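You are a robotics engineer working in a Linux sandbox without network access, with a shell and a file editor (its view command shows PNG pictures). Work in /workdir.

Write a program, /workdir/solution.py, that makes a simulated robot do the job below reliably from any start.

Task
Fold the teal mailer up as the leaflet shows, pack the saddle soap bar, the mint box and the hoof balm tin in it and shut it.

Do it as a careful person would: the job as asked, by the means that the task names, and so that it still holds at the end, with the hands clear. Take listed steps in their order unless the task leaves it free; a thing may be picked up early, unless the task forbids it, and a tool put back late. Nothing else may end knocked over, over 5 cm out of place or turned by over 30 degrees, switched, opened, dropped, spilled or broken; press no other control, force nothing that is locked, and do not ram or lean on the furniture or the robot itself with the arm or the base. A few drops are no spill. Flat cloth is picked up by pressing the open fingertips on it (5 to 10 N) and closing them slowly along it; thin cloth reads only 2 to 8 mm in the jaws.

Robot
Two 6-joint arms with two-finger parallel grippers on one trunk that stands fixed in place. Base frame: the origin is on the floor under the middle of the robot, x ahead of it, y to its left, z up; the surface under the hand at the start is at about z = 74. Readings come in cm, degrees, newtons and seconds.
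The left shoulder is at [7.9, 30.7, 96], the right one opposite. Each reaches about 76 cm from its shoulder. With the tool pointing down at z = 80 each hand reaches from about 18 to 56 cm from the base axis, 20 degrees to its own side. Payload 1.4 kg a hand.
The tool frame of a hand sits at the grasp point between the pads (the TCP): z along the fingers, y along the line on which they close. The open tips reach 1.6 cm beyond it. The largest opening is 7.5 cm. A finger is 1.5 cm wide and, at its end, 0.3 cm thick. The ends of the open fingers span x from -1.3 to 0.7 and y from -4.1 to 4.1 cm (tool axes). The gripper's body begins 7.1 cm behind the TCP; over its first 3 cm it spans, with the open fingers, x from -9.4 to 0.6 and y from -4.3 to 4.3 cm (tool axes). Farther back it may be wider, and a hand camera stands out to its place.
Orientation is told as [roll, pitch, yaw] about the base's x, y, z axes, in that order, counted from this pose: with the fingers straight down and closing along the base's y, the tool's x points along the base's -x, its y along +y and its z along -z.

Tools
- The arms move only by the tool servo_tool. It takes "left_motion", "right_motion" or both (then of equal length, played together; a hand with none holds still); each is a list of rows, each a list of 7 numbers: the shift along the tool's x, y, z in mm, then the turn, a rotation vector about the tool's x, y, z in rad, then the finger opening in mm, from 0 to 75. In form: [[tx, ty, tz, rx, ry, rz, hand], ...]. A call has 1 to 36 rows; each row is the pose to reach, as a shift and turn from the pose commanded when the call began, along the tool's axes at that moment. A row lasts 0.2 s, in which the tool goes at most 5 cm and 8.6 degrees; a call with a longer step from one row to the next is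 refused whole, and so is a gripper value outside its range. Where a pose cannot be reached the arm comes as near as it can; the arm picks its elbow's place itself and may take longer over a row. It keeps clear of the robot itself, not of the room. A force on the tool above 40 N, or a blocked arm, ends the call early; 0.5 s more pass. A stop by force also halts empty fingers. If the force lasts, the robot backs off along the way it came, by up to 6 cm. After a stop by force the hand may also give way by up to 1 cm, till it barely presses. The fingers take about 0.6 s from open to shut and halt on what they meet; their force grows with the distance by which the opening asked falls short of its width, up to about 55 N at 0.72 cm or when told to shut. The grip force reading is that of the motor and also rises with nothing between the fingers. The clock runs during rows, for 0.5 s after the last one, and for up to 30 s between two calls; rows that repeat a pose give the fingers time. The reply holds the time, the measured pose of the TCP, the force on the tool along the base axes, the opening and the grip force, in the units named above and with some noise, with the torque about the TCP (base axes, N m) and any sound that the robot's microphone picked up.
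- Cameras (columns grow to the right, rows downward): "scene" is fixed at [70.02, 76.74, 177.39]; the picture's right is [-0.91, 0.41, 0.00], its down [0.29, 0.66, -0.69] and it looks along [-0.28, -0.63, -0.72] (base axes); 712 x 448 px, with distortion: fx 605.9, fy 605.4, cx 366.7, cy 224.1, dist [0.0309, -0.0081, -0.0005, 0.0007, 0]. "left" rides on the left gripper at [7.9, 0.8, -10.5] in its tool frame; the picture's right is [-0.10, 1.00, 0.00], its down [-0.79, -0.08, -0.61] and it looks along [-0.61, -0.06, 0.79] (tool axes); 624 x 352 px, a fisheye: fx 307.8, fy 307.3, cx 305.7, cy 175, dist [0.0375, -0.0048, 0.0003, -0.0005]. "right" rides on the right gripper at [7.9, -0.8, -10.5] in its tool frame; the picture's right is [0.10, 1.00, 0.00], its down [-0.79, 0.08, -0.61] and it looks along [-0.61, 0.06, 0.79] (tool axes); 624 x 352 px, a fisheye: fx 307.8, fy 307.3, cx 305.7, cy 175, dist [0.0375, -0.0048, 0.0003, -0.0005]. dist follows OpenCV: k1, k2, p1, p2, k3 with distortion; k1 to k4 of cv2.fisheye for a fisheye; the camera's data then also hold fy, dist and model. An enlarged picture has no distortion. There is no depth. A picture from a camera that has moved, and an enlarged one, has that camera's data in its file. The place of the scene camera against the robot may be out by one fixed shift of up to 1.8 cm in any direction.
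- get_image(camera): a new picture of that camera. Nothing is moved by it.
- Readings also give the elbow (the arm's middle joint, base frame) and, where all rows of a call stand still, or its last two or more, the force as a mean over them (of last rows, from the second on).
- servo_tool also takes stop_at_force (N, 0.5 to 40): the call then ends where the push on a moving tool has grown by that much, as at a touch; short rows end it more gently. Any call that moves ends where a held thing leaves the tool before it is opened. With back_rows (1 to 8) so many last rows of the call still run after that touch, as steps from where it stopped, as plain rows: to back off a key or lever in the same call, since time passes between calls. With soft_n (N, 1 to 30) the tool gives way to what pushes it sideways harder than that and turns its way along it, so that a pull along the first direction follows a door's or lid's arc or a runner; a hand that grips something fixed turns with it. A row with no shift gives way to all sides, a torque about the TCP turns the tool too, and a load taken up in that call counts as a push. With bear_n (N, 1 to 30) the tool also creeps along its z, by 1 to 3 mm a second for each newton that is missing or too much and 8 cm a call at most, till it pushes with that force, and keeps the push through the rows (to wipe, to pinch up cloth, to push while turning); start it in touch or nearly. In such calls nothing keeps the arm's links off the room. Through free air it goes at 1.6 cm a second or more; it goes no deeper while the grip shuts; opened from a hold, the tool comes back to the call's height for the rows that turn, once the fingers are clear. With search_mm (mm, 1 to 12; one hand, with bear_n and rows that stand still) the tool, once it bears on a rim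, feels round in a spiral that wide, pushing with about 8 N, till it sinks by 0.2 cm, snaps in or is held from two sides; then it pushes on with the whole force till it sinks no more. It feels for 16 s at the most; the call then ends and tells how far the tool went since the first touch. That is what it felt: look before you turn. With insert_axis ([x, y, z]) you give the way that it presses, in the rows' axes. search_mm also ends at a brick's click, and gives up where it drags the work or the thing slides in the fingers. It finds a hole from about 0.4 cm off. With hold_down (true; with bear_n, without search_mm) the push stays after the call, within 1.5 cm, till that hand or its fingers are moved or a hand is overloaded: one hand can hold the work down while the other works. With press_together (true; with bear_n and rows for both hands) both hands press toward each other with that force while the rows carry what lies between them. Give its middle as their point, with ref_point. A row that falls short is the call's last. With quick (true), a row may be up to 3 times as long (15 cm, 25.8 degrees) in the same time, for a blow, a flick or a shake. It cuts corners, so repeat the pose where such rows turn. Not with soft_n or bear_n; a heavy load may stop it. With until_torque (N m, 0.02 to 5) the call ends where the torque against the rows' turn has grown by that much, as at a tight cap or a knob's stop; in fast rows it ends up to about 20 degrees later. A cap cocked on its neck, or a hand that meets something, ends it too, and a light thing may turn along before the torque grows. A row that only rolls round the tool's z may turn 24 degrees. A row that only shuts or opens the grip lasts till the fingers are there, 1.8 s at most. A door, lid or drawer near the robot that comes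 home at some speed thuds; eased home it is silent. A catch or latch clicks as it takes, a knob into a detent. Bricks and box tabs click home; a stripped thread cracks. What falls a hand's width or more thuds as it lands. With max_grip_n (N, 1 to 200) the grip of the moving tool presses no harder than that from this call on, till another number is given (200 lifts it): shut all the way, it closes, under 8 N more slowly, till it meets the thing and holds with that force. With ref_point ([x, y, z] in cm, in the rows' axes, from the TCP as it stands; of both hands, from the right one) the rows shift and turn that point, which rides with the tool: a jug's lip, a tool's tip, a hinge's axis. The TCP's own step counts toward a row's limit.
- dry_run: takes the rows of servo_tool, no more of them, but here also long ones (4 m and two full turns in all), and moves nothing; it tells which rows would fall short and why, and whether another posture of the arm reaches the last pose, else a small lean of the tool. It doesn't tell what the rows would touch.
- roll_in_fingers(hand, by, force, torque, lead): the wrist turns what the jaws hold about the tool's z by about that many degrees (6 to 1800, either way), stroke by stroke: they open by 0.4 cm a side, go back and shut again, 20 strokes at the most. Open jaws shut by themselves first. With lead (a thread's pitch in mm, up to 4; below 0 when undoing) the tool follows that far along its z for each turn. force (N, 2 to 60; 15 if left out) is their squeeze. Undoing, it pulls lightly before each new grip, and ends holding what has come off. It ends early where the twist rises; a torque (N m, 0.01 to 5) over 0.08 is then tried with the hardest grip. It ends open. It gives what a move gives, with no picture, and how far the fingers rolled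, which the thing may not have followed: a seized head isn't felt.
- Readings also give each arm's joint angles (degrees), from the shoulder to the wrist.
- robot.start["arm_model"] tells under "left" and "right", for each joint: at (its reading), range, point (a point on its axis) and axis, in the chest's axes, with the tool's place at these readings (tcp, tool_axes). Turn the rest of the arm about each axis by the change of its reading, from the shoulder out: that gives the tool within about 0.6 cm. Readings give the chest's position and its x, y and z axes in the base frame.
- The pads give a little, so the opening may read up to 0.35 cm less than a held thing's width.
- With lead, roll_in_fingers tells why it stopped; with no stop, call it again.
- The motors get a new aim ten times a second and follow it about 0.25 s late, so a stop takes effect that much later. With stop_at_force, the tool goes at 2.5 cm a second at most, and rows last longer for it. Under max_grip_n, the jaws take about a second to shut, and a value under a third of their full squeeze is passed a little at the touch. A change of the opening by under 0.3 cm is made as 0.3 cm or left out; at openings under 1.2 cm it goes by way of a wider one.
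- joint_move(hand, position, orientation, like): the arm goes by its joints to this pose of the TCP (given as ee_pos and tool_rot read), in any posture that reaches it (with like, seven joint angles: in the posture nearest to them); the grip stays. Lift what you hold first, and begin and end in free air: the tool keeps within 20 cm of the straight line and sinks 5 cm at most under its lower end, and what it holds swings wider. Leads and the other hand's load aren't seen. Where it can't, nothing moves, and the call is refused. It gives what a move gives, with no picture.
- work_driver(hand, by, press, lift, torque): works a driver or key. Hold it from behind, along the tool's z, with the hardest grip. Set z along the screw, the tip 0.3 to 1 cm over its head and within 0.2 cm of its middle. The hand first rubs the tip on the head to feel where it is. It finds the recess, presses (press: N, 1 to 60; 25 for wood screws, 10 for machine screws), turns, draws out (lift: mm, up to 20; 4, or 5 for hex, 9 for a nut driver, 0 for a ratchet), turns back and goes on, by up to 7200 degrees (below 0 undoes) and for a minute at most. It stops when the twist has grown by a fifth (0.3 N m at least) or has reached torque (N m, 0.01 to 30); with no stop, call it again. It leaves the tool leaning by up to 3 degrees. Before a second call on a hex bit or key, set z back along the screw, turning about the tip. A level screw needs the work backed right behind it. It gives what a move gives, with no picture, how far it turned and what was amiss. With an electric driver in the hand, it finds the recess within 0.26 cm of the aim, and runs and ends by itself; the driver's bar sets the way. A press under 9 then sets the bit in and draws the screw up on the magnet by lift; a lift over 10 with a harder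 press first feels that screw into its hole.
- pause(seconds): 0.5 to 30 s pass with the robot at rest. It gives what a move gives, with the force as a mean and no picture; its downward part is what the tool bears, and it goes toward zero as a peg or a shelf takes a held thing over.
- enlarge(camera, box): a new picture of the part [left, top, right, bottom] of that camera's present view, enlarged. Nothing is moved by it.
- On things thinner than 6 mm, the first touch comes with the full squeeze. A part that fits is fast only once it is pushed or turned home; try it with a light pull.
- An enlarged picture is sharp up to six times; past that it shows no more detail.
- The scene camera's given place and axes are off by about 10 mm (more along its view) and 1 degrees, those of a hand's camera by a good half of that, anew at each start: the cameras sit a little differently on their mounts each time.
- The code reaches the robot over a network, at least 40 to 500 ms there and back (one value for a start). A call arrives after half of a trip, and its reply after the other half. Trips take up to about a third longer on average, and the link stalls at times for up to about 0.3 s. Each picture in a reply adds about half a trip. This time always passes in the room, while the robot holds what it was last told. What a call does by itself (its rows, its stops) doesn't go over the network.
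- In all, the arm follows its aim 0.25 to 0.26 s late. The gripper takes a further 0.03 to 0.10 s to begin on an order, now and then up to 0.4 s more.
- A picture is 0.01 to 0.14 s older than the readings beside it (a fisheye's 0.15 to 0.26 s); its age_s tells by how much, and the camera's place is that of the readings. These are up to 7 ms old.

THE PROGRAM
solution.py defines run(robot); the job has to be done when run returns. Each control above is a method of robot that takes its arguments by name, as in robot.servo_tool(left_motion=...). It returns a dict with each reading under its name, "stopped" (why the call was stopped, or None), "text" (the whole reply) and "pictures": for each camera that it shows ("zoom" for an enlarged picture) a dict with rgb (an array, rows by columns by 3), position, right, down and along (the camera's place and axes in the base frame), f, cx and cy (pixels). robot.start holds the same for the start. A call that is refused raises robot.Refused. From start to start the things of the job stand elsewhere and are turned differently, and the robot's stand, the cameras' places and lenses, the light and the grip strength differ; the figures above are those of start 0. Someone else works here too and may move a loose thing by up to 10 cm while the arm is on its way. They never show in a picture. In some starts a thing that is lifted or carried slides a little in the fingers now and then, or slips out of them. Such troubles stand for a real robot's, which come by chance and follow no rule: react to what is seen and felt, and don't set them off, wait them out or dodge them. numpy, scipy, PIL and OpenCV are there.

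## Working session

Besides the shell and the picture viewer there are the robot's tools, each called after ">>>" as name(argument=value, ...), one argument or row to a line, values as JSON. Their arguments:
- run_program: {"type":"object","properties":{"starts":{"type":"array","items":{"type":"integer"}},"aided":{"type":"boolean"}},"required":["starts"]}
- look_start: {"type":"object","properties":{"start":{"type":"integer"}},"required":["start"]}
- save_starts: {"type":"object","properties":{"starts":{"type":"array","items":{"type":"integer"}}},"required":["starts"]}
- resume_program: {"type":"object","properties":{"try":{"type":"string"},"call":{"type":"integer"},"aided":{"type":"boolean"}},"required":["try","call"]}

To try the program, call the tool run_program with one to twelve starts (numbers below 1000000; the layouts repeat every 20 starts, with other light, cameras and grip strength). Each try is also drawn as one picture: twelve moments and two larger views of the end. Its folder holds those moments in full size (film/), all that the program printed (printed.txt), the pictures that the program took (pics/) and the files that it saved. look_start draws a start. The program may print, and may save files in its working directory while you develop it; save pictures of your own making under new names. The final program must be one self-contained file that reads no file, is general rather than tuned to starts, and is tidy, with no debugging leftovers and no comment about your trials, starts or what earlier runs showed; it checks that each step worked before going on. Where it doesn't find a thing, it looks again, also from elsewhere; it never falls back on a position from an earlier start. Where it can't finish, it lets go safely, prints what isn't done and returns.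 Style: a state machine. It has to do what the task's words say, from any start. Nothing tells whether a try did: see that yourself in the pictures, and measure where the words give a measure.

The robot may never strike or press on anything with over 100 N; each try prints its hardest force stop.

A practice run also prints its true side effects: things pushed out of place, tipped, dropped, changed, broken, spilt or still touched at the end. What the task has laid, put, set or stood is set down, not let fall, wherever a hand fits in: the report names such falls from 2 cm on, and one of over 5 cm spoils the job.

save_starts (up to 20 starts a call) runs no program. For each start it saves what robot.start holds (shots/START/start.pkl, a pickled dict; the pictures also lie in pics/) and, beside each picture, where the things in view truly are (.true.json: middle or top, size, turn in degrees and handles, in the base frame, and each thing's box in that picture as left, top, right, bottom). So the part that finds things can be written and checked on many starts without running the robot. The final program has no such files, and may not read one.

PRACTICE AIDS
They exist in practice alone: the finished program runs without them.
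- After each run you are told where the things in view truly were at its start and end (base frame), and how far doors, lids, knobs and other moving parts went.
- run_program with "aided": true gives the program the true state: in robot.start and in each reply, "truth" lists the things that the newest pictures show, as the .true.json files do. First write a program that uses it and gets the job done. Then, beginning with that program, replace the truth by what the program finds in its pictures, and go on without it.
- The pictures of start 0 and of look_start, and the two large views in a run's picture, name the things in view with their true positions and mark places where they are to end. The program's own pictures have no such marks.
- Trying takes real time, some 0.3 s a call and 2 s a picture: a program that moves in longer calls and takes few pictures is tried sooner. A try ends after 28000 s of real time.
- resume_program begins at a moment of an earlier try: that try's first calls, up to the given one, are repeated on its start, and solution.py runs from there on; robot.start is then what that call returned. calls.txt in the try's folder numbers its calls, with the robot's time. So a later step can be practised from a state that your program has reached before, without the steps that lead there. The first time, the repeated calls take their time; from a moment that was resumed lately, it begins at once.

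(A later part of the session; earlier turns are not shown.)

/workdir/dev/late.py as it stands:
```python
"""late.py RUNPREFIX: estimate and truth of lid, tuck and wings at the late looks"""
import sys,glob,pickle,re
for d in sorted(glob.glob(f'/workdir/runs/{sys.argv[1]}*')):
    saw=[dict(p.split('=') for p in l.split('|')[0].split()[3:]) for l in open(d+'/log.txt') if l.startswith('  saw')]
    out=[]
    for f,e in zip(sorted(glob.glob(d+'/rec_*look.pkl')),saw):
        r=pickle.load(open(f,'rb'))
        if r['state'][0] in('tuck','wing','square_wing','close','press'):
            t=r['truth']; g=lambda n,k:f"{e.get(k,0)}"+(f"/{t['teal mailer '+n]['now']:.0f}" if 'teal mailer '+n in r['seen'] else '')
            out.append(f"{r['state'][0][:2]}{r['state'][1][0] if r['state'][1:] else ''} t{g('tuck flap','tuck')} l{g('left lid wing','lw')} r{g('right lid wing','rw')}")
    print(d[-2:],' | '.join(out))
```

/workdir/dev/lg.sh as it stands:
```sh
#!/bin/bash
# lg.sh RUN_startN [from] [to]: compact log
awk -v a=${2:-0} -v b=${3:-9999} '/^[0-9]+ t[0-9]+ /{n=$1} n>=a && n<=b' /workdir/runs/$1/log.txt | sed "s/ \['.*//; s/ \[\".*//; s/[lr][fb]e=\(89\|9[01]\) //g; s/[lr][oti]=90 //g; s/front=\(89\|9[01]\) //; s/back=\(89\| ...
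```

```bash
cd /workdir && cat src/d_moves.py
```

```text
# ---------------------------------------------------------------- strokes

NO_PUSH = np.zeros(3)
OUTER_PAD = vec(0, -3.75, 1.6)
CORNER = vec(0.7, 0, 1.6)
SQUARE = Mailer({'x': 38.5, 'y': 0, 'yaw': -90})
STRADDLE = tool(90, (-30, 0))
HELD_SLOPE = 80     # of the lid while a hand holds it
HALF_ROLLED = 55    # degrees of curl in a side wall
SET_TIME = 7        # s for which a crease is held bent, so that it springs back less


def swing(out, up, angle):
    """A flap's direction and its normal, once it is turned by angle from out toward up."""
    return cosd(angle) * out + sind(angle) * up, cosd(angle) * up - sind(angle) * out


def steps(first, last, step):
    return np.linspace(first, last, 1 + int(np.ceil(abs(last - first) / step)))


class Moves:
    """The strokes that fold the card. Their poses are told in the mailer's frame as for the right hand,
    by the place of the tool's point that does the work, and are mirrored for the left hand."""

    def __init__(self, rig, mailer):
        self.rig, self.mailer = rig, mailer

    def placed(self, hand, pose, mailer=None):
        mailer, side = mailer or self.mailer, SIDE[hand]
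        mirror, at = vec(side, 1, 1), pose.at * vec(1, side, 1)
        R = mailer.R @ (mirror[:, None] * pose.R * vec(1, side, 1))
        return Pose(mailer.world(mirror * pose.tip) - R @ (at - TIP), R, pose.gap, mailer.R @ (mirror * pose.push), at)

    def go(self, hand, *poses, **options):
        self.rig.move({hand: [self.placed(hand, pose) for pose in poses]}, **options)

    def where(self, hand):
        pose = self.rig.at(hand)
        return self.mailer.local(pose.tip + pose.R @ (self.rig.hands[hand].pose.at - TIP)) * vec(SIDE[hand], 1, 1)

    def shut(self, hand, force=200):
        """Shuts the jaws where they are and gives the width that they hold."""
        self.rig.move({hand: [self.rig.hands[hand].pose._replace(gap=0)]}, speed=4, rest=3, max_grip_n=force)
        return self.rig.at(hand).gap

    def pinch(self, hand, what):
        """Shuts the jaws on one layer of card, once the hand has got to where it was sent."""
        if np.linalg.norm(self.rig.at(hand).tip - self.rig.hands[hand].pose.tip) > 1.8 or not 0.05 < self.shut(hand) < 0.7:
            raise Setback(f'the {what} is not in the fingers')

    def hold(self, hand, x, y, force=22, above=5, lean=(-38, 0), brace=0.0):
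        """Presses the fingertips on card that lies flat; brace is the share that pushes toward the other hand."""
        def pose(z, push=0):
            return Pose(vec(x, y, z), tool(90, lean), 0, -push * vec(brace, 0, 1))

        self.go(hand, pose(above), pose(2))
        self.go(hand, pose(0.5), pose(0.5), pose(0.4, force), speed=0.5, rest=1)

    @staticmethod
    def astride_front(gap, away=0.0, height=3.0, push=0.0):
        return Pose(vec(4, -HALF_DEPTH - CARD, height) - away * STRADDLE[:, 2], STRADDLE, gap, -push * EZ)

    def clasp(self, hand, force=18, height=1.8, opening=5.5):
        """Pinches the front wall, which holds it upright and draws the mailer to the jaws' middle, and presses it down."""
        self.go(hand, self.astride_front(opening, 9, height))
        self.go(hand, self.astride_front(opening, 0, height), self.astride_front(2, 0, height), speed=1.2)
        self.pinch(hand, 'front wall')
        x, y, _ = self.mailer.world((self.where(hand) - self.astride_front(0).tip) * EY)
        self.mailer = self.mailer.but({'x': x, 'y': y})
        self.go(hand, self.astride_front(0, 0, height, force), rest=1)

    def tilt(self, hand, angle=5):
        """Rolls the clasped mailer toward this hand, so that its far side flap lifts; gives the pose before."""
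        before, turn = self.rig.hands[hand].pose, rot(self.mailer.R[:, 1], SIDE[hand] * angle)
        pivot = self.mailer.world(SIDE[hand] * HALF_WIDTH * EX)
        self.rig.move({hand: [before._replace(push=NO_PUSH), Pose(pivot + turn @ (before.tip - pivot), turn @ before.R)]},
                      turn=2, rest=1)
        return before

    def unclasp(self, hand, opening=5):
        pose = self.rig.hands[hand].pose._replace(push=NO_PUSH)
        free = pose._replace(gap=opening)
        self.rig.move({hand: [pose, free, free, free._replace(tip=free.tip - 9 * free.R[:, 2])]}, speed=1.5)

    def let_go(self, hand, rise=5):
        pose = self.rig.hands[hand].pose._replace(push=NO_PUSH)
        self.rig.move({hand: [pose, pose._replace(tip=pose.tip + rise * EZ)]})

    def drag(self, goal, spots):
        """Slides the mailer to goal under both hands' fingertips, each on the handiest of the spots on its side."""
        way = [self.mailer.toward(goal, part) for part in np.linspace(0, 1, 5)]

        def press(hand, spot, mailer, z=CARD, force=0, pull=NO_PUSH):
            R = self.placed(hand, Pose(EX, tool(80, (-24, 4))), SQUARE).R
            return Pose(mailer.world(vec(SIDE[hand] * spot[0], spot[1], z)), R, 0, pull - force * EZ)

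        def handiness(hand, spot):
            poses = [press(hand, spot, mailer) for mailer in way]
            return min(self.rig.hands[hand].ease(*poses), 25, *(2 * (-SIDE[hand] * pose.tip[1]) + 10 for pose in poses))

        chosen = {hand: max(spots, key=lambda spot: handiness(hand, spot)) for hand in HANDS}

        def run(*stages, **options):
            self.rig.move({hand: [press(hand, spot, *stage) for stage in stages] for hand, spot in chosen.items()},
                          **options)

        def pulled(hand, spot):
            pull = 3 * unit(press(hand, spot, way[-1]).tip - press(hand, spot, way[0]).tip)
            return [press(hand, spot, mailer, CARD, 5, pull) for mailer in way]

        def lags(mailer):
            return np.array([press(hand, spot, mailer).tip - self.rig.at(hand).tip for hand, spot in chosen.items()]) * vec(1, 1, 0)

        run((way[0], 14), (way[0], 5), (way[0], 2.5), speed=3)
        run((way[0], CARD), (way[0], CARD, 5), speed=0.6, rest=1)
        landing = lags(way[0])
        self.rig.move({hand: pulled(hand, spot) for hand, spot in chosen.items()}, speed=0.7, turn=2, rest=2)
        for _ in range(3):
            left = np.clip(lags(way[-1]) - landing, -1.2, 1.2)
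            if np.abs(left).max() > 0.35:
                self.rig.move({hand: [arm.pose._replace(tip=arm.pose.tip + lag)]
                               for (hand, arm), lag in zip(self.rig.hands.items(), left)}, speed=0.4, rest=2)
        self.mailer = way[-1]
        run((way[-1], CARD), (way[-1], 12), speed=2)

    def drag_by_wall(self, hand, goal):
        """Slides the mailer to goal by its front wall."""
        self.clasp(hand, force=2, height=3, opening=4)
        held = self.rig.hands[hand].pose
        tip, R = self.mailer.local(held.tip), self.mailer.R.T @ held.R
        way = [self.mailer.toward(goal, part) for part in np.linspace(0, 1, 5)]
        self.rig.move({hand: [held._replace(tip=mailer.world(tip), R=mailer.R @ R) for mailer in way]},
                      speed=0.7, turn=2, rest=2)
        self.mailer = way[-1]
        self.unclasp(hand)

    def scoop(self, hand, hinge, length, lean, peak, press=7):
        """Presses a pad against a flat flap's cut edge and carries that edge up along its arc."""
        def pose(place, push=NO_PUSH):
            return Pose(place, tool(0, lean), 3.5, push, TIP - 1.75 * EY)

        def arc(angle):
            push = -press * swing(EX, EZ, angle / 2)[0] + min(angle / 6, 1.5) * EZ
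            return pose(hinge + length * swing(EX, EZ, angle)[0], push)

        landing = hinge + (length + 0.7) * EX
        self.go(hand, pose(landing + 3 * EZ))
        self.go(hand, pose(landing + EZ), pose(landing + 0.2 * EZ), pose(landing + 0.2 * EZ, -3 * EZ),
                speed=0.6, rest=2)
        hinge = hinge + self.where(hand)[2] * EZ
        self.go(hand, pose(arc(0).tip, -2 * EX - 3 * EZ), pose(arc(0).tip, -press * EX - 3 * EZ), arc(0), speed=0.3)
        for angle in steps(16, peak + 26, 5):
            self.go(hand, arc(angle), speed=0.3, rest=1)
            out, _, up = self.where(hand) - hinge
            if up > length * sind(peak) or np.hypot(out, up) < length - 2:
                break
        self.go(hand, pose(arc(peak).tip), pose(landing + 0.7 * EX + up * EZ), speed=1)
        return np.hypot(out, up) > length - 2

    def scoop_wing(self, hand):
        return self.scoop(hand, vec(WING_HINGE, 17.2, 0), WING_END - WING_HINGE, (-10, 15), 24)

    @staticmethod
    def shovel(hinge, angle, push=0.0, x=6.8):
        """The lower pad under the lid, which is raised by angle about the crease at Y = hinge."""
        along, normal = swing(EY, EZ, angle)
        R = rot(EX, angle / 3) @ rot(EZ, -12) @ tool(0, (-70 - min(angle / 6, 5), 0))
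        return Pose(vec(x, hinge, 0.3) + (13.3 - hinge) * along, R, 7.5, push * normal, OUTER_PAD)

    def slide_under_lid(self, hand):
        start, end = self.shovel(0, 0, x=14.5), self.shovel(0, 0, x=6.5)
        self.go(hand, Pose(vec(18, 13, 6), tool(0, (-35, 15)), 7.5), start._replace(tip=start.tip + vec(1, 0, 4)))
        self.go(hand, start, start._replace(push=-EZ), speed=1, rest=1)
        self.go(hand, end._replace(push=-EZ - 2 * EX), speed=0.7, rest=1)

    def tip_base(self, hand):
        """With the front wall held down, raises all the rest and so breaks the front crease."""
        self.go(hand, *(self.shovel(-HALF_DEPTH, angle, min(angle / 4, 2)) for angle in steps(0, 56, 4)),
                speed=1.4, rest=2)
        self.go(hand, *(self.shovel(-HALF_DEPTH, angle) for angle in steps(56, 0, 7)), speed=2.4)

    def raise_back_wall(self, hand):
        self.go(hand, *(self.shovel(HALF_DEPTH, angle, min(angle / 2, 3.5)) for angle in steps(0, 74, 5)),
                speed=0.8, rest=2)
        self.go(hand, *(self.shovel(HALF_DEPTH, angle) for angle in steps(70, 25, 15)),
                self.shovel(HALF_DEPTH, 25, x=17), speed=1.8)

    def bend_back_wall(self, hand, press=15):
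        """Takes the raised lid in the jaws and carries it forward and down, upright as it is. That sets the
        back wall upright and leaves the lid leaning back, out of the way."""
        def pose(wall, lid, gap, push=NO_PUSH, away=0.0):
            R = rot(EX, max(lid, 70) - 90) @ tool(90, (-64, 0))
            foot, up = vec(6.8, HALF_DEPTH, CARD / 2), swing(EY, EZ, wall)[0]
            tip = foot + HEIGHT * up + 3.7 * swing(EY, EZ, lid)[0] + max(gap - CARD, 0) / 2 * R[:, 1] - away * R[:, 2]
            return Pose(foot + 4 * up, R, gap, push, TIP + R.T @ (foot + 4 * up - tip))

        def carry(wall, force):
            return pose(wall, 75, 0, force * swing(EY, EZ, wall + 15)[1])

        start = min(self.mailer['back'] + self.mailer['lid'] / 4, 76) - 16
        self.go(hand, self.shovel(HALF_DEPTH, start, x=17))
        self.go(hand, self.shovel(HALF_DEPTH, start), speed=1.5)
        self.go(hand, *(self.shovel(HALF_DEPTH, angle, 2.5) for angle in steps(start + 6, 76, 6)), speed=1, rest=1)
        self.go(hand, pose(82, 82, 7.5, -EY), pose(82, 82, 2, -EY), speed=1.2, rest=1)
        self.pinch(hand, 'lid')
        self.go(hand, *(carry(wall, 7) for wall in steps(95, 140, 7)), carry(148, press), speed=0.5, rest=1)
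        self.rig.wait(SET_TIME)
        self.go(hand, *(carry(wall, 0) for wall in steps(145, 100, 15)), speed=1)
        self.go(hand, pose(100, 75, 1)._replace(gap=7.5), rest=1)
        self.go(hand, pose(100, 82, 1, away=9)._replace(gap=7.5), speed=2)

    def right_back_wall(self, hand):
        """Pushes the back wall upright again after the ears have tipped it out."""
        def pose(angle, push=0.0, behind=0.0, away=0.0):
            along, normal = swing(EY, EZ, angle)
            place = vec(7.2 + away, HALF_DEPTH + behind, CARD / 2) + 4 * along - 0.8 * normal
            return Pose(place, rot(EZ, -8) @ tool(0, (-70, 0)), 0, push * normal)

        start = self.mailer['back'] - 15
        self.go(hand, pose(start, 0, 0.7, 6.8), rest=2)
        self.go(hand, pose(start, 0, 0.7), speed=1.2, rest=1)
        self.go(hand, pose(85, 1), pose(99, 2), speed=0.8, rest=8)
        self.go(hand, pose(70), pose(70, 0, 0, 8.3), speed=1.5)

    def bend_front_wall(self, hand, press=12):
        """Takes the raised edge on the finger's side, then bends the wall over with the tip till it has set."""
        hinge, rest = vec(3, -HALF_DEPTH, CARD / 2), min(self.mailer['front'], 70)

        def pose(angle, push=5.2):
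            along, normal = swing(-EY, EZ, angle)
            if angle < 80:
                place, push = hinge + (FRONT_END - HALF_DEPTH) * along - vec(0, 0.65, 2), 0.6 * push * EY
            else:
                place = hinge + 4.6 * along - np.interp(angle, (100, 150), (0.5, 0.25)) * normal
                push = push * swing(-EY, EZ, angle - 10)[1]
            return Pose(np.maximum(place, vec(-99, -99, 0.7)), tool(90, (-38, 8)), 0, push)

        first, last = pose(rest, 0), pose(72, 0)
        self.go(hand, first._replace(tip=first.tip + vec(0, -1.2, 2.5)), speed=1.5)
        self.go(hand, first._replace(tip=first.tip - 1.2 * EY), speed=0.5, rest=1)
        self.go(hand, first, *map(pose, steps(rest, 140, 6)), speed=0.7, rest=2)
        self.go(hand, pose(149, press), speed=0.7)
        self.rig.wait(SET_TIME)
        self.go(hand, *(pose(angle, 0) for angle in steps(146, 72, 12)), last._replace(tip=last.tip + 6 * EZ),
                speed=1.2)

    def fold_ear(self, hand, wall):
        """Circles the ear's hinge with the fingertip, low down, where the push tips the wall least."""
        back = 1 if wall == 'back' else -1
        up, inward = swing(back * EY, EZ, self.mailer[wall])
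        hinge = vec(EAR_HINGE, back * HALF_DEPTH, CARD / 2) + 2.0 * up
        rest = min(self.mailer[f'{hand} {wall} ear'], 40)

        def pose(angle, push=0.0, away=0.0):
            along, normal = swing(EX, inward, angle)
            R = rot(EZ, -np.interp(angle, (40, 130), (0, 20 + 20 * back))) @ tool(0, (-61, 0))
            radius = np.interp(angle, (0, 40, 110, 150), (3.2, 2.4, 2.4, 3.1))
            return Pose(hinge + radius * along - 0.6 * normal - away * R[:, 2], R, 0, push * normal)

        behind = pose(rest - 35)
        behind = behind._replace(tip=behind.tip + (min(rest, 0) / 25 - 0.9 - 0.3 * back) * inward)
        self.go(hand, behind._replace(tip=behind.tip - 7 * behind.R[:, 2]))
        self.go(hand, behind, speed=1.5, rest=1)
        self.go(hand, *(pose(angle, np.interp(angle, (30, 110), (0.8, 1.7))) for angle in steps(rest - 10, 161 + 3 * back, 12)),
                speed=0.8)
        self.rig.wait(SET_TIME / 2)
        self.go(hand, *map(pose, steps(150, 65, 20)), pose(65, 0, 8), speed=1.5)

    @staticmethod
    def side_wall(outer, inner, reach):
        """The point on the inner wall's underside at reach from its hinge, and the way into the card there,
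        with the outer wall at the angle outer and the inner one at the angle inner to the table."""
        along, normal = swing(EX, EZ, inner)
        corner = (vec(HALF_WIDTH, 0, CARD / 2) + (TOP_HINGE - HALF_WIDTH) * swing(EX, EZ, outer)[0]
                  + (INNER_HINGE - TOP_HINGE) * swing(EX, EZ, max(0.72 * outer + 0.28 * inner, min(inner - 50, 180)))[0])
        return corner + reach * along - CARD / 2 * normal, normal

    def raise_side(self, hand):
        """Slides the lower finger under the side flap while the other hand tilts the mailer, and stands it up."""
        def pose(outer, inner, push=0.0, away=0.0):
            place, normal = self.side_wall(outer, inner, 2.5)
            R = rot(EY, 68) @ tool(0, (0, 20))
            return Pose(np.maximum(place + vec(away, 0, 0), vec(-99, -99, 0.5)), R, 7.5, push * normal, OUTER_PAD)

        start = pose(0, 0, away=5)
        self.go(hand, start._replace(tip=start.tip + 4 * EZ))
        self.go(hand, start, speed=1.2)
        level = self.tilt(OTHER[hand])
        self.go(hand, pose(0, 0), speed=1, rest=1)
        self.rig.move({OTHER[hand]: [level._replace(push=NO_PUSH), level]})
        self.go(hand, *(pose(angle, 1.1 * angle, min(angle / 10, 1.2)) for angle in steps(5, 90, 8)), speed=1.1, rest=2)
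        self.go(hand, pose(90, 120, 1.5), speed=1.1, rest=2)
        self.go(hand, pose(90, 100), pose(70, 80), pose(45, 55), pose(45, 55, away=7.5), speed=2)

    def lift_side(self, hand):
        """Sets a side wall that is already half rolled upright, with the outer fingertip."""
        def pose(outer, push=0.0, away=0.0):
            along, normal = swing(EX, EZ, outer)
            R = rot(EY, np.interp(outer, (30, 90), (66, 45))) @ tool(0, (0, 20))
            return Pose(HALF_WIDTH * EX + 4.5 * along - CARD / 2 * normal - away * R[:, 2], R, 6, push * normal, TIP - 3 * EY)

        start = np.clip(self.mailer[f'{hand} outer'] - 20, 12, 65)
        self.go(hand, pose(start, 0, 6))
        self.go(hand, pose(start), speed=1.2, rest=1)
        self.go(hand, *(pose(outer, 1.2) for outer in steps(start + 8, 90, 8)), speed=0.8, rest=2)

    def roll_side(self, hand):
        """One fingertip leads the inner wall over and down while the other holds the outer wall up."""
        def pose(outer, inner, load=1.0, away=0.0):
            place = self.side_wall(outer, inner, np.interp(inner, (130, 170, 215, 240), (2.2, 1.5, 1.5, 2.3)))[0]
            lean = min((270 - inner) / 2, 60)
            gap = (HALF_WIDTH + CARD / 2 - place[0]) / cosd(lean) if inner >= 150 else 3.4
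            push = vec(np.interp(inner, (85, 115, 150, 180), (-1.3, -3.3, -1.8, 0.7)), 0,
                       np.interp(inner, (100, 120, 155, 225, 245), (0, -1.7, -5.5, -6, 0)))
            return Pose(place + away * EX, rot(EY, lean) @ tool(0, (0, 20)), gap, load * push, TIP + gap / 2 * EY)

        if self.curl(hand) > HALF_ROLLED:
            self.lift_side(hand)
            start = min(90 + self.curl(hand), 215)
            self.go(hand, pose(90, start, 0), speed=0.5, turn=4)
        else:
            self.raise_side(hand)
            start = 118
            self.go(hand, pose(48, 60, 0, 6), rest=1)
            self.go(hand, pose(48, 60, 0), pose(70, 85), pose(89, 110), speed=1.2, rest=2)
        self.go(hand, *(pose(90, inner) for inner in steps(start, 235, 8)), speed=0.6, turn=4, rest=1)
        if self.where(hand)[0] > EAR_HINGE - 0.6:
            raise Setback('the inner wall did not roll over')

    def curl(self, hand):
        """The angle by which a side's inner wall is turned against its outer wall."""
        return self.mailer[f'{hand} top'] + self.mailer[f'{hand} inner']

    def pinch_side(self, inner, lean, reach=4.6, squeeze=0.0, press=0.0):
        """The side wall between the fingers, with the inner fingertip low and the outer finger on its ridge."""
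        place, across = self.side_wall(90, inner, reach)[0], swing(EX, EZ, lean)[0]
        ridge = vec(HALF_WIDTH + CARD / 2, 0, HEIGHT + CARD / 2)
        gap = max((ridge - place) @ across, (ridge - place)[0] / cosd(lean))
        return Pose(place + gap / 2 * across, rot(EY, -lean) @ tool(0, (0, 20)), gap - squeeze, -press * EZ)

    def lock_side(self, hand, press=11, lean=16):
        """Lifts the inner wall's tab along the floor as the jaws close, then draws it down into its slot."""
        self.go(hand, self.pinch_side(238, -8, 3), self.pinch_side(240, 5, 4), self.pinch_side(243, lean),
                speed=0.6, turn=4, rest=1)
        self.go(hand, self.pinch_side(250, lean), *(self.pinch_side(inner, lean, squeeze=0.2, press=3) for inner in (258, 270)),
                speed=0.4, rest=2)
        self.go(hand, self.pinch_side(270, 0, squeeze=press / 55, press=press), turn=3, rest=4)

    def palm_side(self, hand):
        """With the side wall still between the fingers, leans the hand over and presses its palm on the ridge."""
        def pose(z, gap, push=0.0):
            return Pose(vec(EAR_HINGE, -3.8, HEIGHT + z), tool(0, (0, 45)), gap, -push * EZ, vec(0.6, 0, -7.1))

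        self.go(hand, self.pinch_side(250, -3, 3.5), pose(1.9, 1.7), speed=0.5, turn=4, rest=2)
        self.go(hand, pose(0.5, 1.5), pose(0.5, 1.5, 10), speed=0.5, rest=2)
        for push in (10, 17, 23):
            self.go(hand, pose(0.5, 0.8, push), speed=0.5, rest=5)
            if self.rig.clicked:
                break

    def seat_tab(self, hand):
        """Comes astride a rolled side wall anew and draws its tab along the floor till it is over the slot."""
        wide = self.pinch_side(270, 10, squeeze=-2.5)
        self.go(hand, wide._replace(tip=wide.tip - 9 * wide.R[:, 2]))
        self.go(hand, wide, speed=1.2, rest=1)
        self.go(hand, self.pinch_side(270, 10, squeeze=0.3), speed=0.4, rest=4)
        self.go(hand, self.pinch_side(270, 6, squeeze=0.3, press=11), turn=3, rest=4)
        self.unclasp(hand, 7.5)

    def press_ridge(self, hand):
        """Presses on a rolled side wall, harder step by step, till its tab clicks home."""
        def pose(z, push=0):
            return Pose(vec(8.6, 0, HEIGHT + z), tool(90, (4, 10)), 0, -push * EZ)

        self.go(hand, pose(5), rest=1)
        self.go(hand, pose(1), pose(0.3), speed=0.8)
        for push in (6, 12, 17, 22):
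            self.go(hand, pose(0.3, push), speed=0.8, rest=3)
            if self.rig.clicked or self.where(hand)[2] < HEIGHT - 1.2:
                break
        self.let_go(hand)

    def on_lid(self, x, reach, ahead=0.0):
        """The point at reach from the lid's hinge and so far ahead of its inner face."""
        up, inward = swing(EY, EZ, self.mailer['back'] + self.mailer['lid'])
        hinge = vec(x, HALF_DEPTH, CARD / 2) + HEIGHT * swing(EY, EZ, self.mailer['back'])[0]
        return hinge + reach * up + ahead * inward

    def lid_turn(self, more=0.0):
        """The turn from an upright lid to the lid as it leans."""
        return rot(EX, self.mailer['back'] + self.mailer['lid'] - 90 + more)

    def holding_lid(self, slope, gap=0.0, ahead=0.0, push=0.0, press=0.0, away=0.0):
        """The fingers astride the open lid's side, with the lid at that slope."""
        R = rot(EX, max(slope, HELD_SLOPE) - 90) @ tool(90, (-66, 0))
        along, normal = swing(EY, EZ, slope)
        return Pose(self.on_lid(6.6, 0) + 5.2 * along + ahead * normal - away * R[:, 2], R, gap, push * normal - press * along)

    def clasp_lid(self, hand):
        """Takes the open lid between the fingers from the side and holds it nearly upright."""
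        start = min(self.mailer['back'] + self.mailer['lid'], HELD_SLOPE)
        self.go(hand, self.holding_lid(start, 7.5, away=10))
        self.go(hand, self.holding_lid(start, 7.5), speed=1.5)
        self.go(hand, *(self.holding_lid(slope, 4, 1.8, 2.5) for slope in steps(start, HELD_SLOPE + 8, 8)),
                self.holding_lid(HELD_SLOPE, 2), speed=1)
        self.pinch(hand, 'lid')
        self.mailer = self.mailer.but({'lid': HELD_SLOPE - self.mailer['back']})

    def stand_lid(self, hand):
        """Presses the mailer down by the clasped lid and bends that past the upright, so that it stays standing."""
        self.go(hand, self.holding_lid(HELD_SLOPE, press=6), self.holding_lid(103, push=1, press=6), speed=0.6, turn=4, rest=8)
        self.go(hand, self.holding_lid(88, press=3), self.holding_lid(88), speed=0.8, turn=4)

    def circle(self, hand, pose, hinge, axis, angle, peak, force, **options):
        """Leads a flap round its hinge along pose(angle, push). Each step starts from where the flap is felt
        to be, and the push grows where it lags. Gives the angle that it reached."""
        for _ in range(12):
            goal = min(angle + 30, peak + 4)
            self.go(hand, pose((angle + goal) / 2, force), pose(goal, force), speed=1.2, turn=6, rest=1, **options)
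            wanted, found = (np.cross(axis, place - hinge) for place in (pose(goal, force).tip, self.where(hand)))
            lag = np.degrees(np.arctan2(np.cross(found, wanted) @ axis, found @ wanted))
            angle, force = goal - lag, np.clip(force + 0.13 * lag, 1, 13)
            if angle > peak - 5:
                break
        return angle

    def fold_tuck(self, hand, peak):
        """The rear finger's pad leads the tuck flap over, then its tip bends it on and down. The other hand
        holds the lid, which still gives a little."""
        hinge, slope = self.on_lid(0.5, LID_LENGTH), self.mailer['back'] + self.mailer['lid']

        def pose(angle, push=0.0, behind=0.0, away=0.0):
            along, normal = swing(EY, EZ, slope + angle)
            R = rot(EX, np.clip(slope + angle, 85, 158) - 90) @ tool(90, (-45, 0))
            place = hinge + 3.5 * along - (behind + CARD / 2) * normal + 0.16 * push * normal[1] * EY - away * R[:, 2]
            return Pose(place, R, 4.5, push * normal, CORNER - 2.25 * EY)

        rest = min(self.mailer['tuck'], 70)
        self.go(hand, pose(rest, 0, 2.1, 7))
        self.go(hand, pose(rest, 0, 2.1), speed=1.5, rest=1)
        self.go(hand, pose(rest), *(pose(angle, 5) for angle in steps(rest + 12, 85, 10)), speed=0.5, turn=4)
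        self.circle(hand, pose, hinge, EX, 85, peak, 5)
        self.rig.wait(SET_TIME)
        self.go(hand, *map(pose, steps(peak - 10, 82, 15)), pose(82, 0, 1.5), pose(82, 0, 1.5, 7), speed=1.5)

    def fold_wing(self, hand, peak, give, follow=0.0):
        """Circles the wing's hinge with the fingertip. The lid follows forward by so much at first,
        and gives way backward at the end."""
        turn, rest = self.lid_turn(), min(self.mailer[f'{hand} wing'], 50)

        def pose(angle, push=0.0, away=0.0):
            along, normal = swing(EX, -turn[:, 1], angle)
            R = rot(turn[:, 2], -np.interp(angle, (40, 130), (8, 42))) @ tool(0, (-72, 0))
            hinge = self.on_lid(WING_HINGE, 5.2, np.interp(angle, (rest - 10, rest + 15, 110, 160), (0, follow, follow, -give)))
            place = hinge + np.interp(angle, (45, 80, 105, 135), (4, 3.4, 3.4, 4)) * along - 0.15 * normal
            return Pose(place - away * R[:, 2], R, 0, push * normal, CORNER)

        self.go(hand, pose(rest - 30, away=7))
        self.go(hand, pose(rest - 30), speed=1.5, rest=1)
        self.circle(hand, pose, self.on_lid(WING_HINGE, 5.2, follow), -turn[:, 2], rest - 5, peak, 2.2)
        self.rig.wait(SET_TIME / 2)
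        self.go(hand, *map(pose, steps(peak - 10, 65, 20)), pose(65, 0, 8), speed=1.5)

    def ease_wing(self, hand):
        """Closes the jaws loosely round a wing that leans in, and so sets it square: else it would land on the goods."""
        def pose(x, gap, away=0.0):
            R = tool(0, (0, 66))
            return Pose(self.on_lid(x, 5, 3.8) - away * R[:, 2], R, gap)

        self.go(hand, Pose(vec(14, -6, 16), tool(20, (-10, 45)), 4.5), pose(7.5, 4.5, 5))
        self.go(hand, pose(7.5, 4.5), speed=1.2, rest=1)
        self.go(hand, pose(WING_HINGE + 0.3, 0.9), speed=0.3, rest=3)
        self.go(hand, pose(WING_HINGE + 0.1, 3.5), speed=0.6, rest=1)
        self.go(hand, pose(WING_HINGE + 0.1, 3.5, 5), Pose(vec(14, -6, 16), tool(20, (-10, 45)), 4.5), speed=2)

    @staticmethod
    def on_closing_lid(opening, back_from_edge=0.0):
        """A point on the lid's middle line, with the lid at that angle above the rim."""
        return vec(0.5, HALF_DEPTH, HEIGHT + CARD / 2) + (LID_LENGTH - back_from_edge) * swing(-EY, EZ, opening)[0]

    def opening(self):
        """The lid's angle above the rim."""
        return 180 - self.mailer['back'] - self.mailer['lid']

    def take_lid(self, hand):
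        """One fingertip levels the tuck flap, bends it well in with a push toward the lid's hinge,
        and draws the lid over; then the jaws pinch the two."""
        def pose(opening, tuck, gap, push=NO_PUSH, off=0.0):
            opening = min(opening, self.opening())
            along, normal = swing(EY, EZ, 180 - opening + tuck)
            place = self.on_closing_lid(opening) + 3.4 * along - (0.15 + off) * normal
            R = rot(EX, np.interp(opening, (35, 60, 70, 100), (25, 0, 0, 8))) @ tool(90, (-35, 0))
            return Pose(place, R, gap, push, CORNER + gap / 2 * EY)

        rest, push = self.mailer['tuck'], vec(0, 1, -4.2)
        self.go(hand, pose(180, rest, 6, off=3))
        self.go(hand, pose(180, rest, 6, off=0.8), speed=0.8, rest=1)
        self.go(hand, pose(rest + 18, rest + 12, 6, 0.3 * push), pose(96, 110, 5.5, push), speed=0.4, rest=1)
        self.go(hand, pose(80, 120, 4.8, push), pose(70, 124, 3.7, push), speed=0.4, rest=1)
        self.go(hand, pose(63, 134, 2.8, -4.5 * EZ), speed=0.3, rest=2)

    def pressing_lid(self, opening, force, lean=-8, gap=5):
        """The rear finger on the lid."""
        place = self.on_closing_lid(opening, 3.3) + 0.15 * EZ
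        return Pose(place, rot(EX, lean) @ tool(90, (-35, 0)), gap, -force * EZ, CORNER - gap / 2 * EY)

    def lower_lid(self, hand):
        """Carries the pinched tuck flap in behind the front wall, and leaves the lid under the rear finger."""
        def pinch(opening):
            R = rot(EX, 65 - opening) @ tool(90, (-35, 0))
            place = self.on_closing_lid(opening) + 3.15 * swing(EY, EZ, -opening - 23)[0]
            return Pose(place, R, 2.8, -4.5 * EZ, CORNER)

        self.go(hand, *map(pinch, steps(min(self.opening(), 60), 24, 6)), speed=0.4, turn=2.5, rest=1)
        self.go(hand, self.pressing_lid(23, 4, 36, 3.4), self.pressing_lid(21, 4, 15, 4.5), self.pressing_lid(17, 4),
                speed=0.5, turn=4)

    def press_lid(self, hand, force):
        self.go(hand, self.pressing_lid(8, 5), self.pressing_lid(0, 8), self.pressing_lid(0, force), speed=0.4)
        self.rig.wait(SET_TIME)
        self.let_go(hand)
```

```bash
cd /workdir && dev/lg.sh 133_start88 330 | grep -v " find " | cut -c1-220 | head -150; python3 dev/late.py 133
```

```text
351 t995 tuck
 saw a0.76 M(40.8,-1.3,-91) back=93 lid=-6 tuck=93 lw=102 rw=7 | [ 0.27 -0.01 0.3 ]
388 t1099 shift
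 saw a0.76 M(39.0,-0.3,-91) tuck=91 lw=102 rw=8 | [ 0.25 -0.03 -0.54]
398 t1125 wing right
 saw a0.73 M(39.2,-0.3,-91) lid=-17 tuck=92 lw=101 rw=84 | [0.24 0. 0.27]
416 t1174 wing right
 saw a0.73 M(39.5,-0.2,-90) lid=-16 tuck=93 lw=101 rw=99 | [ 0.21 -0.02 0.18]
433 t1220 square_wing left
 saw a0.72 M(39.5,-0.2,-90) lid=-17 tuck=93 lw=91 rw=99 | [ 0.22 -0.07 -0.03]
442 t1244 square_wing right
 saw a0.73 M(39.5,-0.2,-90) lid=-17 tuck=93 lw=91 rw=93 | [ 0.21 -0.01 0.14]
451 t1267 close
 saw a0.76 M(38.8,-0.5,-90) back=92 lid=75 tuck=104 lw=90 rw=85 | [ 0.14 -0.12 -0.39] rt+9
466 t1313 press
 saw a0.79 M(38.9,-0.4,-90) back=92 lid=75 tuck=105 lw=90 rw=95 | [ 0.16 -0.06 -0.37] rt+9
476 t1343 press
 saw a0.82 M(38.9,-0.4,-90) back=92 lid=75 tuck=105 lw=90 rw=90 | [ 0.16 -0.01 -0.31] rt+9
486 t1372 press
 saw a0.81 M(38.9,-0.3,-90) back=92 lid=75 tuck=106 lw=90 rw=90 | [ 0.18 0.02 -0.36] rt+9
496 t1402 press
 saw a0.81 M(38.9,-0.3,-90) back=92 lid=75 tuck=106 lw=90 rw=90 | [ 0.17 0.03 -0.4 ] tuck+5 rt+9
Not done: press and what follows it.
end 506 t1433
00 tu t78/78 l91/90 r0/-0 | wir t79/78 l92/90 r93/93 | cl t105 l90/90 r90/93
01 tu t76/75 l0/-0 r92/90 | wil t78/75 l92/92 r92/90 | cl t105 l90/92 r90/90
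03 tu t80/80 l0/-0 r97/95 | wil t83/80 l99/98 r97/95 | sql t84/80 l93/92 r97/95 | sqr t85/80 l94/92 r91/89 | cl t110 l90/92 r90/89
86 tu t79/79 l90/89 r7/8 | wir t81/79 l90/89 r87/86 | wir t81/79 l90/89 r102/101 | sqr t81/79 l91/89 r92/91 | cl t100 l90/89 r90/91
88 tu t93/92 l102/100 r7/9 | wir t92/92 l101/100 r84/82 | wir t93/91 l101/100 r99/97 | sql t93/91 l91/90 r99/97 | sqr t93/91 l91/90 r93/90 | cl t104/101 l90/90 r85/90 | pr t105/101 l90/90 r95/90 | pr t105/101 l90/90 r90/90 | pr t106/101 l90/90 r90/90 | pr t106/101 l90/90 r90/90
89 tu t75/75 l90/89 r7/7 | wir t85/74 l91/89 r85/84 | wir t84/74 l91/89 r102/100 | sqr t85 l91/89 r91/90 | cl t105 l90/89 r90/90
91 tu t75/74 l99/98 r9/9 | wir t75/74 l99/98 r99/97 | sql t75/74 l90/89 r99/97 | sqr t75/74 l90/89 r92/90 | cl t100 l90/89 r90/90
92 tu t76/76 l88/87 r4/6 | wir t85/76 l88/87 r93/91 | cl t105 l90/89 r90/91
93 tu t72/70 l101/100 r3/5 | wir t72/70 l102/100 r83/82 | wir t72/70 l101/100 r103/101 | sql t72/70 l93/92 r103/101 | sqr t71/70 l94/92 r92/90 | cl t105 l90/92 r90/90
96 tu t78/77 l0/-0 r102/100 | wil t79/76 l93/93 r102/100 | sqr t78/76 l94/93 r92/89 | cl t90 l90/93 r90/89
97 tu t71/70 l95/95 r4/6 | wir t71/70 l95/95 r92/91 | sql t71/70 l90/90 r93/91 | cl t105 l90/90 r90/91
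98 tu t83/81 l100/99 r4/6 | wir t83/81 l99/99 r94/92 | sql t83/81 l91/90 r94/92 | cl t105 l90/90 r90/92
```

```bash
cd /workdir && cat dev/tr.sh dev/w.py; ls runs/133_start88 | head -80; sed -n 345,392p runs/133_start88/calls.txt | cut -c1-260
```

```text
#!/bin/bash
# tr.sh RUN_startN: trace with the truth on the same line
python3 - "$1" <<'P'
import sys,re
out=[]
for l in open(f'/workdir/runs/{sys.argv[1]}/log.txt'):
    l=l.rstrip()
    if l.startswith('       ') and out: out[-1]+=' | '+' '.join(sorted(l.split()))
    else: out.append(re.sub(r"; the commanded.*|\['stopped.*",'',l))
print('\n'.join(re.sub(r' +',' ',re.sub(r'(?<=\d)\.(?=[ \]])','',o))[:210] for o in out))
P
import io
ZOOM=(); WATCH=('lid','tuck','left wing','right wing'); STOP=None; SNAP=False; TRACE=(); FIRST=None; COUNT=None; QUIET=()
def dumps(obj):
    class P(pickle.Pickler):
        def persistent_id(s,o):
            if isinstance(o,Spy): return 'robot'
            if isinstance(o,type) and globals().get(o.__name__) is o: return o.__name__
    f=io.BytesIO(); P(f).dump(obj); return f.getvalue()
def loads(b,robot=None):
    class U(pickle.Unpickler):
        def persistent_load(s,n): return robot if n=='robot' else globals()[n]
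    return U(io.BytesIO(b)).load()
def pack_view(v): return dict(hand=v.hand,picture=dict(rgb=cv2.imencode('.png',v.rgb)[1],f=v.focal[0],fy=v.focal[1],cx=v.centre[0],cy=v.centre[1],dist=v.lens[:-1][::-1]),q=v.q,lead=v.lead,pose=(v.eye,v.axes))
def brief(m,seen=None): return f"M({m['x']:.1f},{m['y']:.1f},{m['yaw']:.0f}) "+' '.join(f"{abbr(k)}{'=' if seen is None or k in seen else '~'}{m[k]:.0f}" for k in NAMES[1:] if abs(m[k])>2.5)
class Dev(Job):
    off={k:0 for k in PLACE}; state=()
    @property
    def spy(s): return s.rig.robot
    def record(s,kind,views,**more):
        pickle.dump(dict(kind=kind,state=s.state,n=s.spy.n,views=[pack_view(v) for v in views],truth=s.spy.truth,seen=s.seen(views),off=s.off,mailer=s.mailer and s.mailer.values,**more),open(f'rec_{s.spy.n:03d}_{kind}.pkl','wb'))
    def seen(s,views): return {n for v in views for n in getattr(v,'names',())}
    def aided(s): return 'teal mailer' in s.spy.truth
    def fit_arms(s,blank,views):
        s.record('cal',views,blank=blank.values,arms={h:(a.errors,a.seat) for h,a in s.rig.hands.items()}); m=super().fit_arms(blank,views)
        if s.aided(): t=s.spy.mailer(); s.off={k:m[k]-t[k] for k in PLACE}
        print('  cal',len(s.sessions[-1][1]),'of',len(views),brief(m),'off',np.array(list(s.off.values()))); return m
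    def survey(s):
        super().survey(); print('  places',brief(s.plan.first),brief(s.plan.work),s.lead)
    lost=False
    def measure(s,views,expected):
        s.record('look',views); m,s.agreement=super().measure(views,expected); err=''
        if s.aided():
            t=s.spy.mailer(); seen={SHORT.get(n[12:]) for n in s.seen(views)}
            err=f"| {np.array([m[k]-t[k]-s.off[k] for k in PLACE])} "+' '.join(f'{abbr(k)}{m[k]-t[k]:+.0f}' for k in NAMES[1:] if k in seen and abs(m[k]-t[k])>5)
        print(f'  saw a{s.agreement:.2f}',brief(m),err); return m,s.agreement
    def find(s,item,views,boxed=False):
        s.record('find'+item.name[0],views,item=item.name,level=TABLE+CARD*boxed); t=s.spy.truth.get(item.name) if item.name in s.seen(views) else None
        spot=super().find(item,views,boxed)
        print('  find',item.name.split()[-2],spot and f'{(s.mailer.local(spot.centre) if boxed else spot.centre)[:2]} {spot.heading:.0f} f{spot.fit:.2f}',*(('err',spot.centre[:2]-t['centre'][:2]) if t and spot else ())); return spot
    def attempt(s,state):
        if STOP and state[0] in STOP: print('stop before',state); raise SystemExit
        s.done=getattr(s,'done',0)+1
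        if COUNT and s.done>COUNT: raise SystemExit
        s.state=state; print(f'{s.spy.n} t{s.spy.time:.0f}',*state); super().attempt(state)
        s.keep()
    def keep(s):
        for _,views in s.sessions:
            for v in views: [v.__dict__.pop(k,0) for k in list(v.__dict__) if getattr(v.__dict__[k],'size',0)>1000]
        s.rig.reply={k:v for k,v in s.rig.reply.items() if k not in('pictures','truth')}
        open(f'ck_{s.spy.n:03d}.pkl','wb').write(pickle.dumps(dict(n=s.spy.n,time=s.spy.time,job=dumps(s),truth=s.spy.truth,scene={k:v for k,v in s.spy.scene.items() if k!='rgb'})))
Rig.clicked=False
_view=Rig.view
def view(rig,hand,picture=None):
    v=_view(rig,hand,picture); v.names=list(getattr(rig.robot,'new',())); return v
Rig.view=view
_move=Rig.move
def move(rig,paths,**o):
    f=sys._getframe(1); names=[]
    while f: names.append((f.f_code.co_name,f.f_lineno)); f=f.f_back
    names=[n for n in names if n[0] not in('go','move')]; hit=[n for n in names if n[0] in TRACE]
    try: _move(rig,paths,**o)
    finally:
        if hit:
            m=JOB.mailer; n=rig.robot.n
            for h in HANDS:
                p,w=rig.at(h),rig.hands[h].pose; k=vec(SIDE[h],1,1)
                if h in paths or np.abs(p.tip-w.tip).max()>.6: print(f"    {n} {names[0][0]} {h[0]}{'' if h in paths else '(idle)'} tip={(m.local(p.tip)*k).round(1)} e={((p.tip-w.tip)@m.R*k).round(1)} dR={(logrot(p.R@w.R.T)@m.R).round(0)} g={p.gap:.2f}")
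            if SNAP and hit[0][0] not in QUIET:
                new={}
                if SNAP is True or 'z' in SNAP: zoom(rig.robot,m,*ZOOM); new.update(rig.robot.new)
                for h in HANDS:
                    if SNAP is not True and h[0] in SNAP: rig.robot.get_image(camera=h); new.update(rig.robot.new)
                t=new.get('teal mailer'); print('       ',t and f"M({t['centre'][0]},{t['centre'][1]},{t['centre'][2]},{t['yaw']:.0f})",' '.join(f"{abbr(SHORT[n[12:]])}={t['now']:.0f}" for n,t in new.items() if SHORT.get(n[12:]) in WATCH))
Rig.move=move
def zoom(spy,m,at=(0,3,5),half=17):
    c=spy.scene; d=m.world(at)-c['position']; z=d@c['along']; u=c['cx']+c['f']*(d@c['right'])/z; v=c['cy']+c['f']*(d@c['down'])/z; r=half*c['f']/z
    spy.enlarge(camera='scene',box=[int(b) for b in (max(0,u-r*1.5),max(0,v-r),min(712,u+r*1.5),min(448,v+r))])
def begin(robot):
    if not CHECKPOINTS: return Dev(Spy(robot))
    D=[pickle.loads(zlib.decompress(base64.b64decode(c))) for c in CHECKPOINTS]; J=[(d,loads(d['job'],Spy(robot,d['n']))) for d in D]
    d,job=min(J,key=lambda j:abs(j[1].rig.reply['time']-robot.start['time'])); spy=job.rig.robot; spy.scene=d['scene']
    if spy.truth or 'truth' in robot.start: spy.truth=d['truth']
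    job.spots={next((i for i in ITEMS if i.name==k),k):v for k,v in job.spots.items()}; job.done=0; job.tries.clear(); return job
@logged
def run(robot):
    global JOB
    JOB=job=begin(robot)
    try:
        if FIRST: FIRST(job)
        job.run(); print(f'end {job.spy.n} t{job.spy.time:.0f}')
    except SystemExit: pass
calls.txt
ck_016.pkl
ck_030.pkl
ck_040.pkl
ck_047.pkl
ck_090.pkl
ck_120.pkl
ck_137.pkl
ck_144.pkl
ck_157.pkl
ck_177.pkl
ck_191.pkl
ck_211.pkl
ck_225.pkl
ck_250.pkl
ck_260.pkl
ck_286.pkl
ck_306.pkl
ck_326.pkl
ck_351.pkl
ck_388.pkl
ck_398.pkl
ck_416.pkl
ck_433.pkl
ck_442.pkl
ck_451.pkl
ck_466.pkl
ck_476.pkl
ck_486.pkl
ck_496.pkl
ck_506.pkl
film
film.png
log.txt
pics
printed.txt
rec_015_cal.pkl
rec_016_findh.pkl
rec_016_findm.pkl
rec_016_finds.pkl
rec_019_findm.pkl
rec_021_findm.pkl
rec_029_findm.pkl
rec_040_look.pkl
rec_047_look.pkl
rec_086_cal.pkl
rec_090_look.pkl
rec_120_look.pkl
rec_137_look.pkl
rec_144_look.pkl
rec_157_look.pkl
rec_177_look.pkl
rec_191_look.pkl
rec_211_look.pkl
rec_225_look.pkl
rec_250_look.pkl
rec_260_look.pkl
rec_286_look.pkl
rec_289_finds.pkl
rec_291_finds.pkl
rec_296_look.pkl
rec_306_finds.pkl
rec_306_look.pkl
rec_309_findm.pkl
rec_311_findm.pkl
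rec_316_look.pkl
rec_326_findm.pkl
rec_326_look.pkl
rec_334_findh.pkl
rec_336_findh.pkl
rec_341_look.pkl
rec_351_findh.pkl
rec_351_look.pkl
rec_388_look.pkl
rec_398_look.pkl
rec_416_look.pkl
rec_433_look.pkl
rec_442_look.pkl
rec_451_look.pkl
rec_466_look.pkl
345 982.7 s servo_tool
346 983.8 s servo_tool
347 989.2 s servo_tool
348 989.4 s get_image
349 995.0 s servo_tool
350 995.2 s get_image
351 995.6 s get_image
352 1001.8 s servo_tool
353 1004.5 s servo_tool
354 1008.5 s servo_tool
355 1010.2 s servo_tool
356 1012.2 s servo_tool
357 1014.8 s servo_tool
358 1016.9 s servo_tool
359 1020.6 s servo_tool
360 1022.4 s servo_tool
361 1026.4 s servo_tool
362 1029.0 s servo_tool
363 1030.7 s servo_tool
364 1032.7 s servo_tool
365 1039.9 s servo_tool
366 1041.3 s servo_tool
367 1042.7 s servo_tool
368 1044.4 s servo_tool
369 1052.1 s pause
370 1055.9 s servo_tool
371 1060.5 s servo_tool
372 1063.1 s servo_tool
373 1064.6 s servo_tool
374 1066.6 s servo_tool
375 1068.3 s servo_tool
376 1069.7 s servo_tool
377 1071.3 s servo_tool
378 1072.6 s servo_tool
379 1074.2 s servo_tool
380 1075.5 s servo_tool
381 1079.7 s pause
382 1083.7 s servo_tool
383 1087.9 s servo_tool
384 1089.8 s servo_tool
385 1093.2 s servo_tool
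386 1099.2 s servo_tool
387 1099.4 s get_image
388 1099.8 s get_image
389 1106.7 s servo_tool
390 1108.9 s servo_tool
391 1112.1 s servo_tool
392 1113.9 s servo_tool
```

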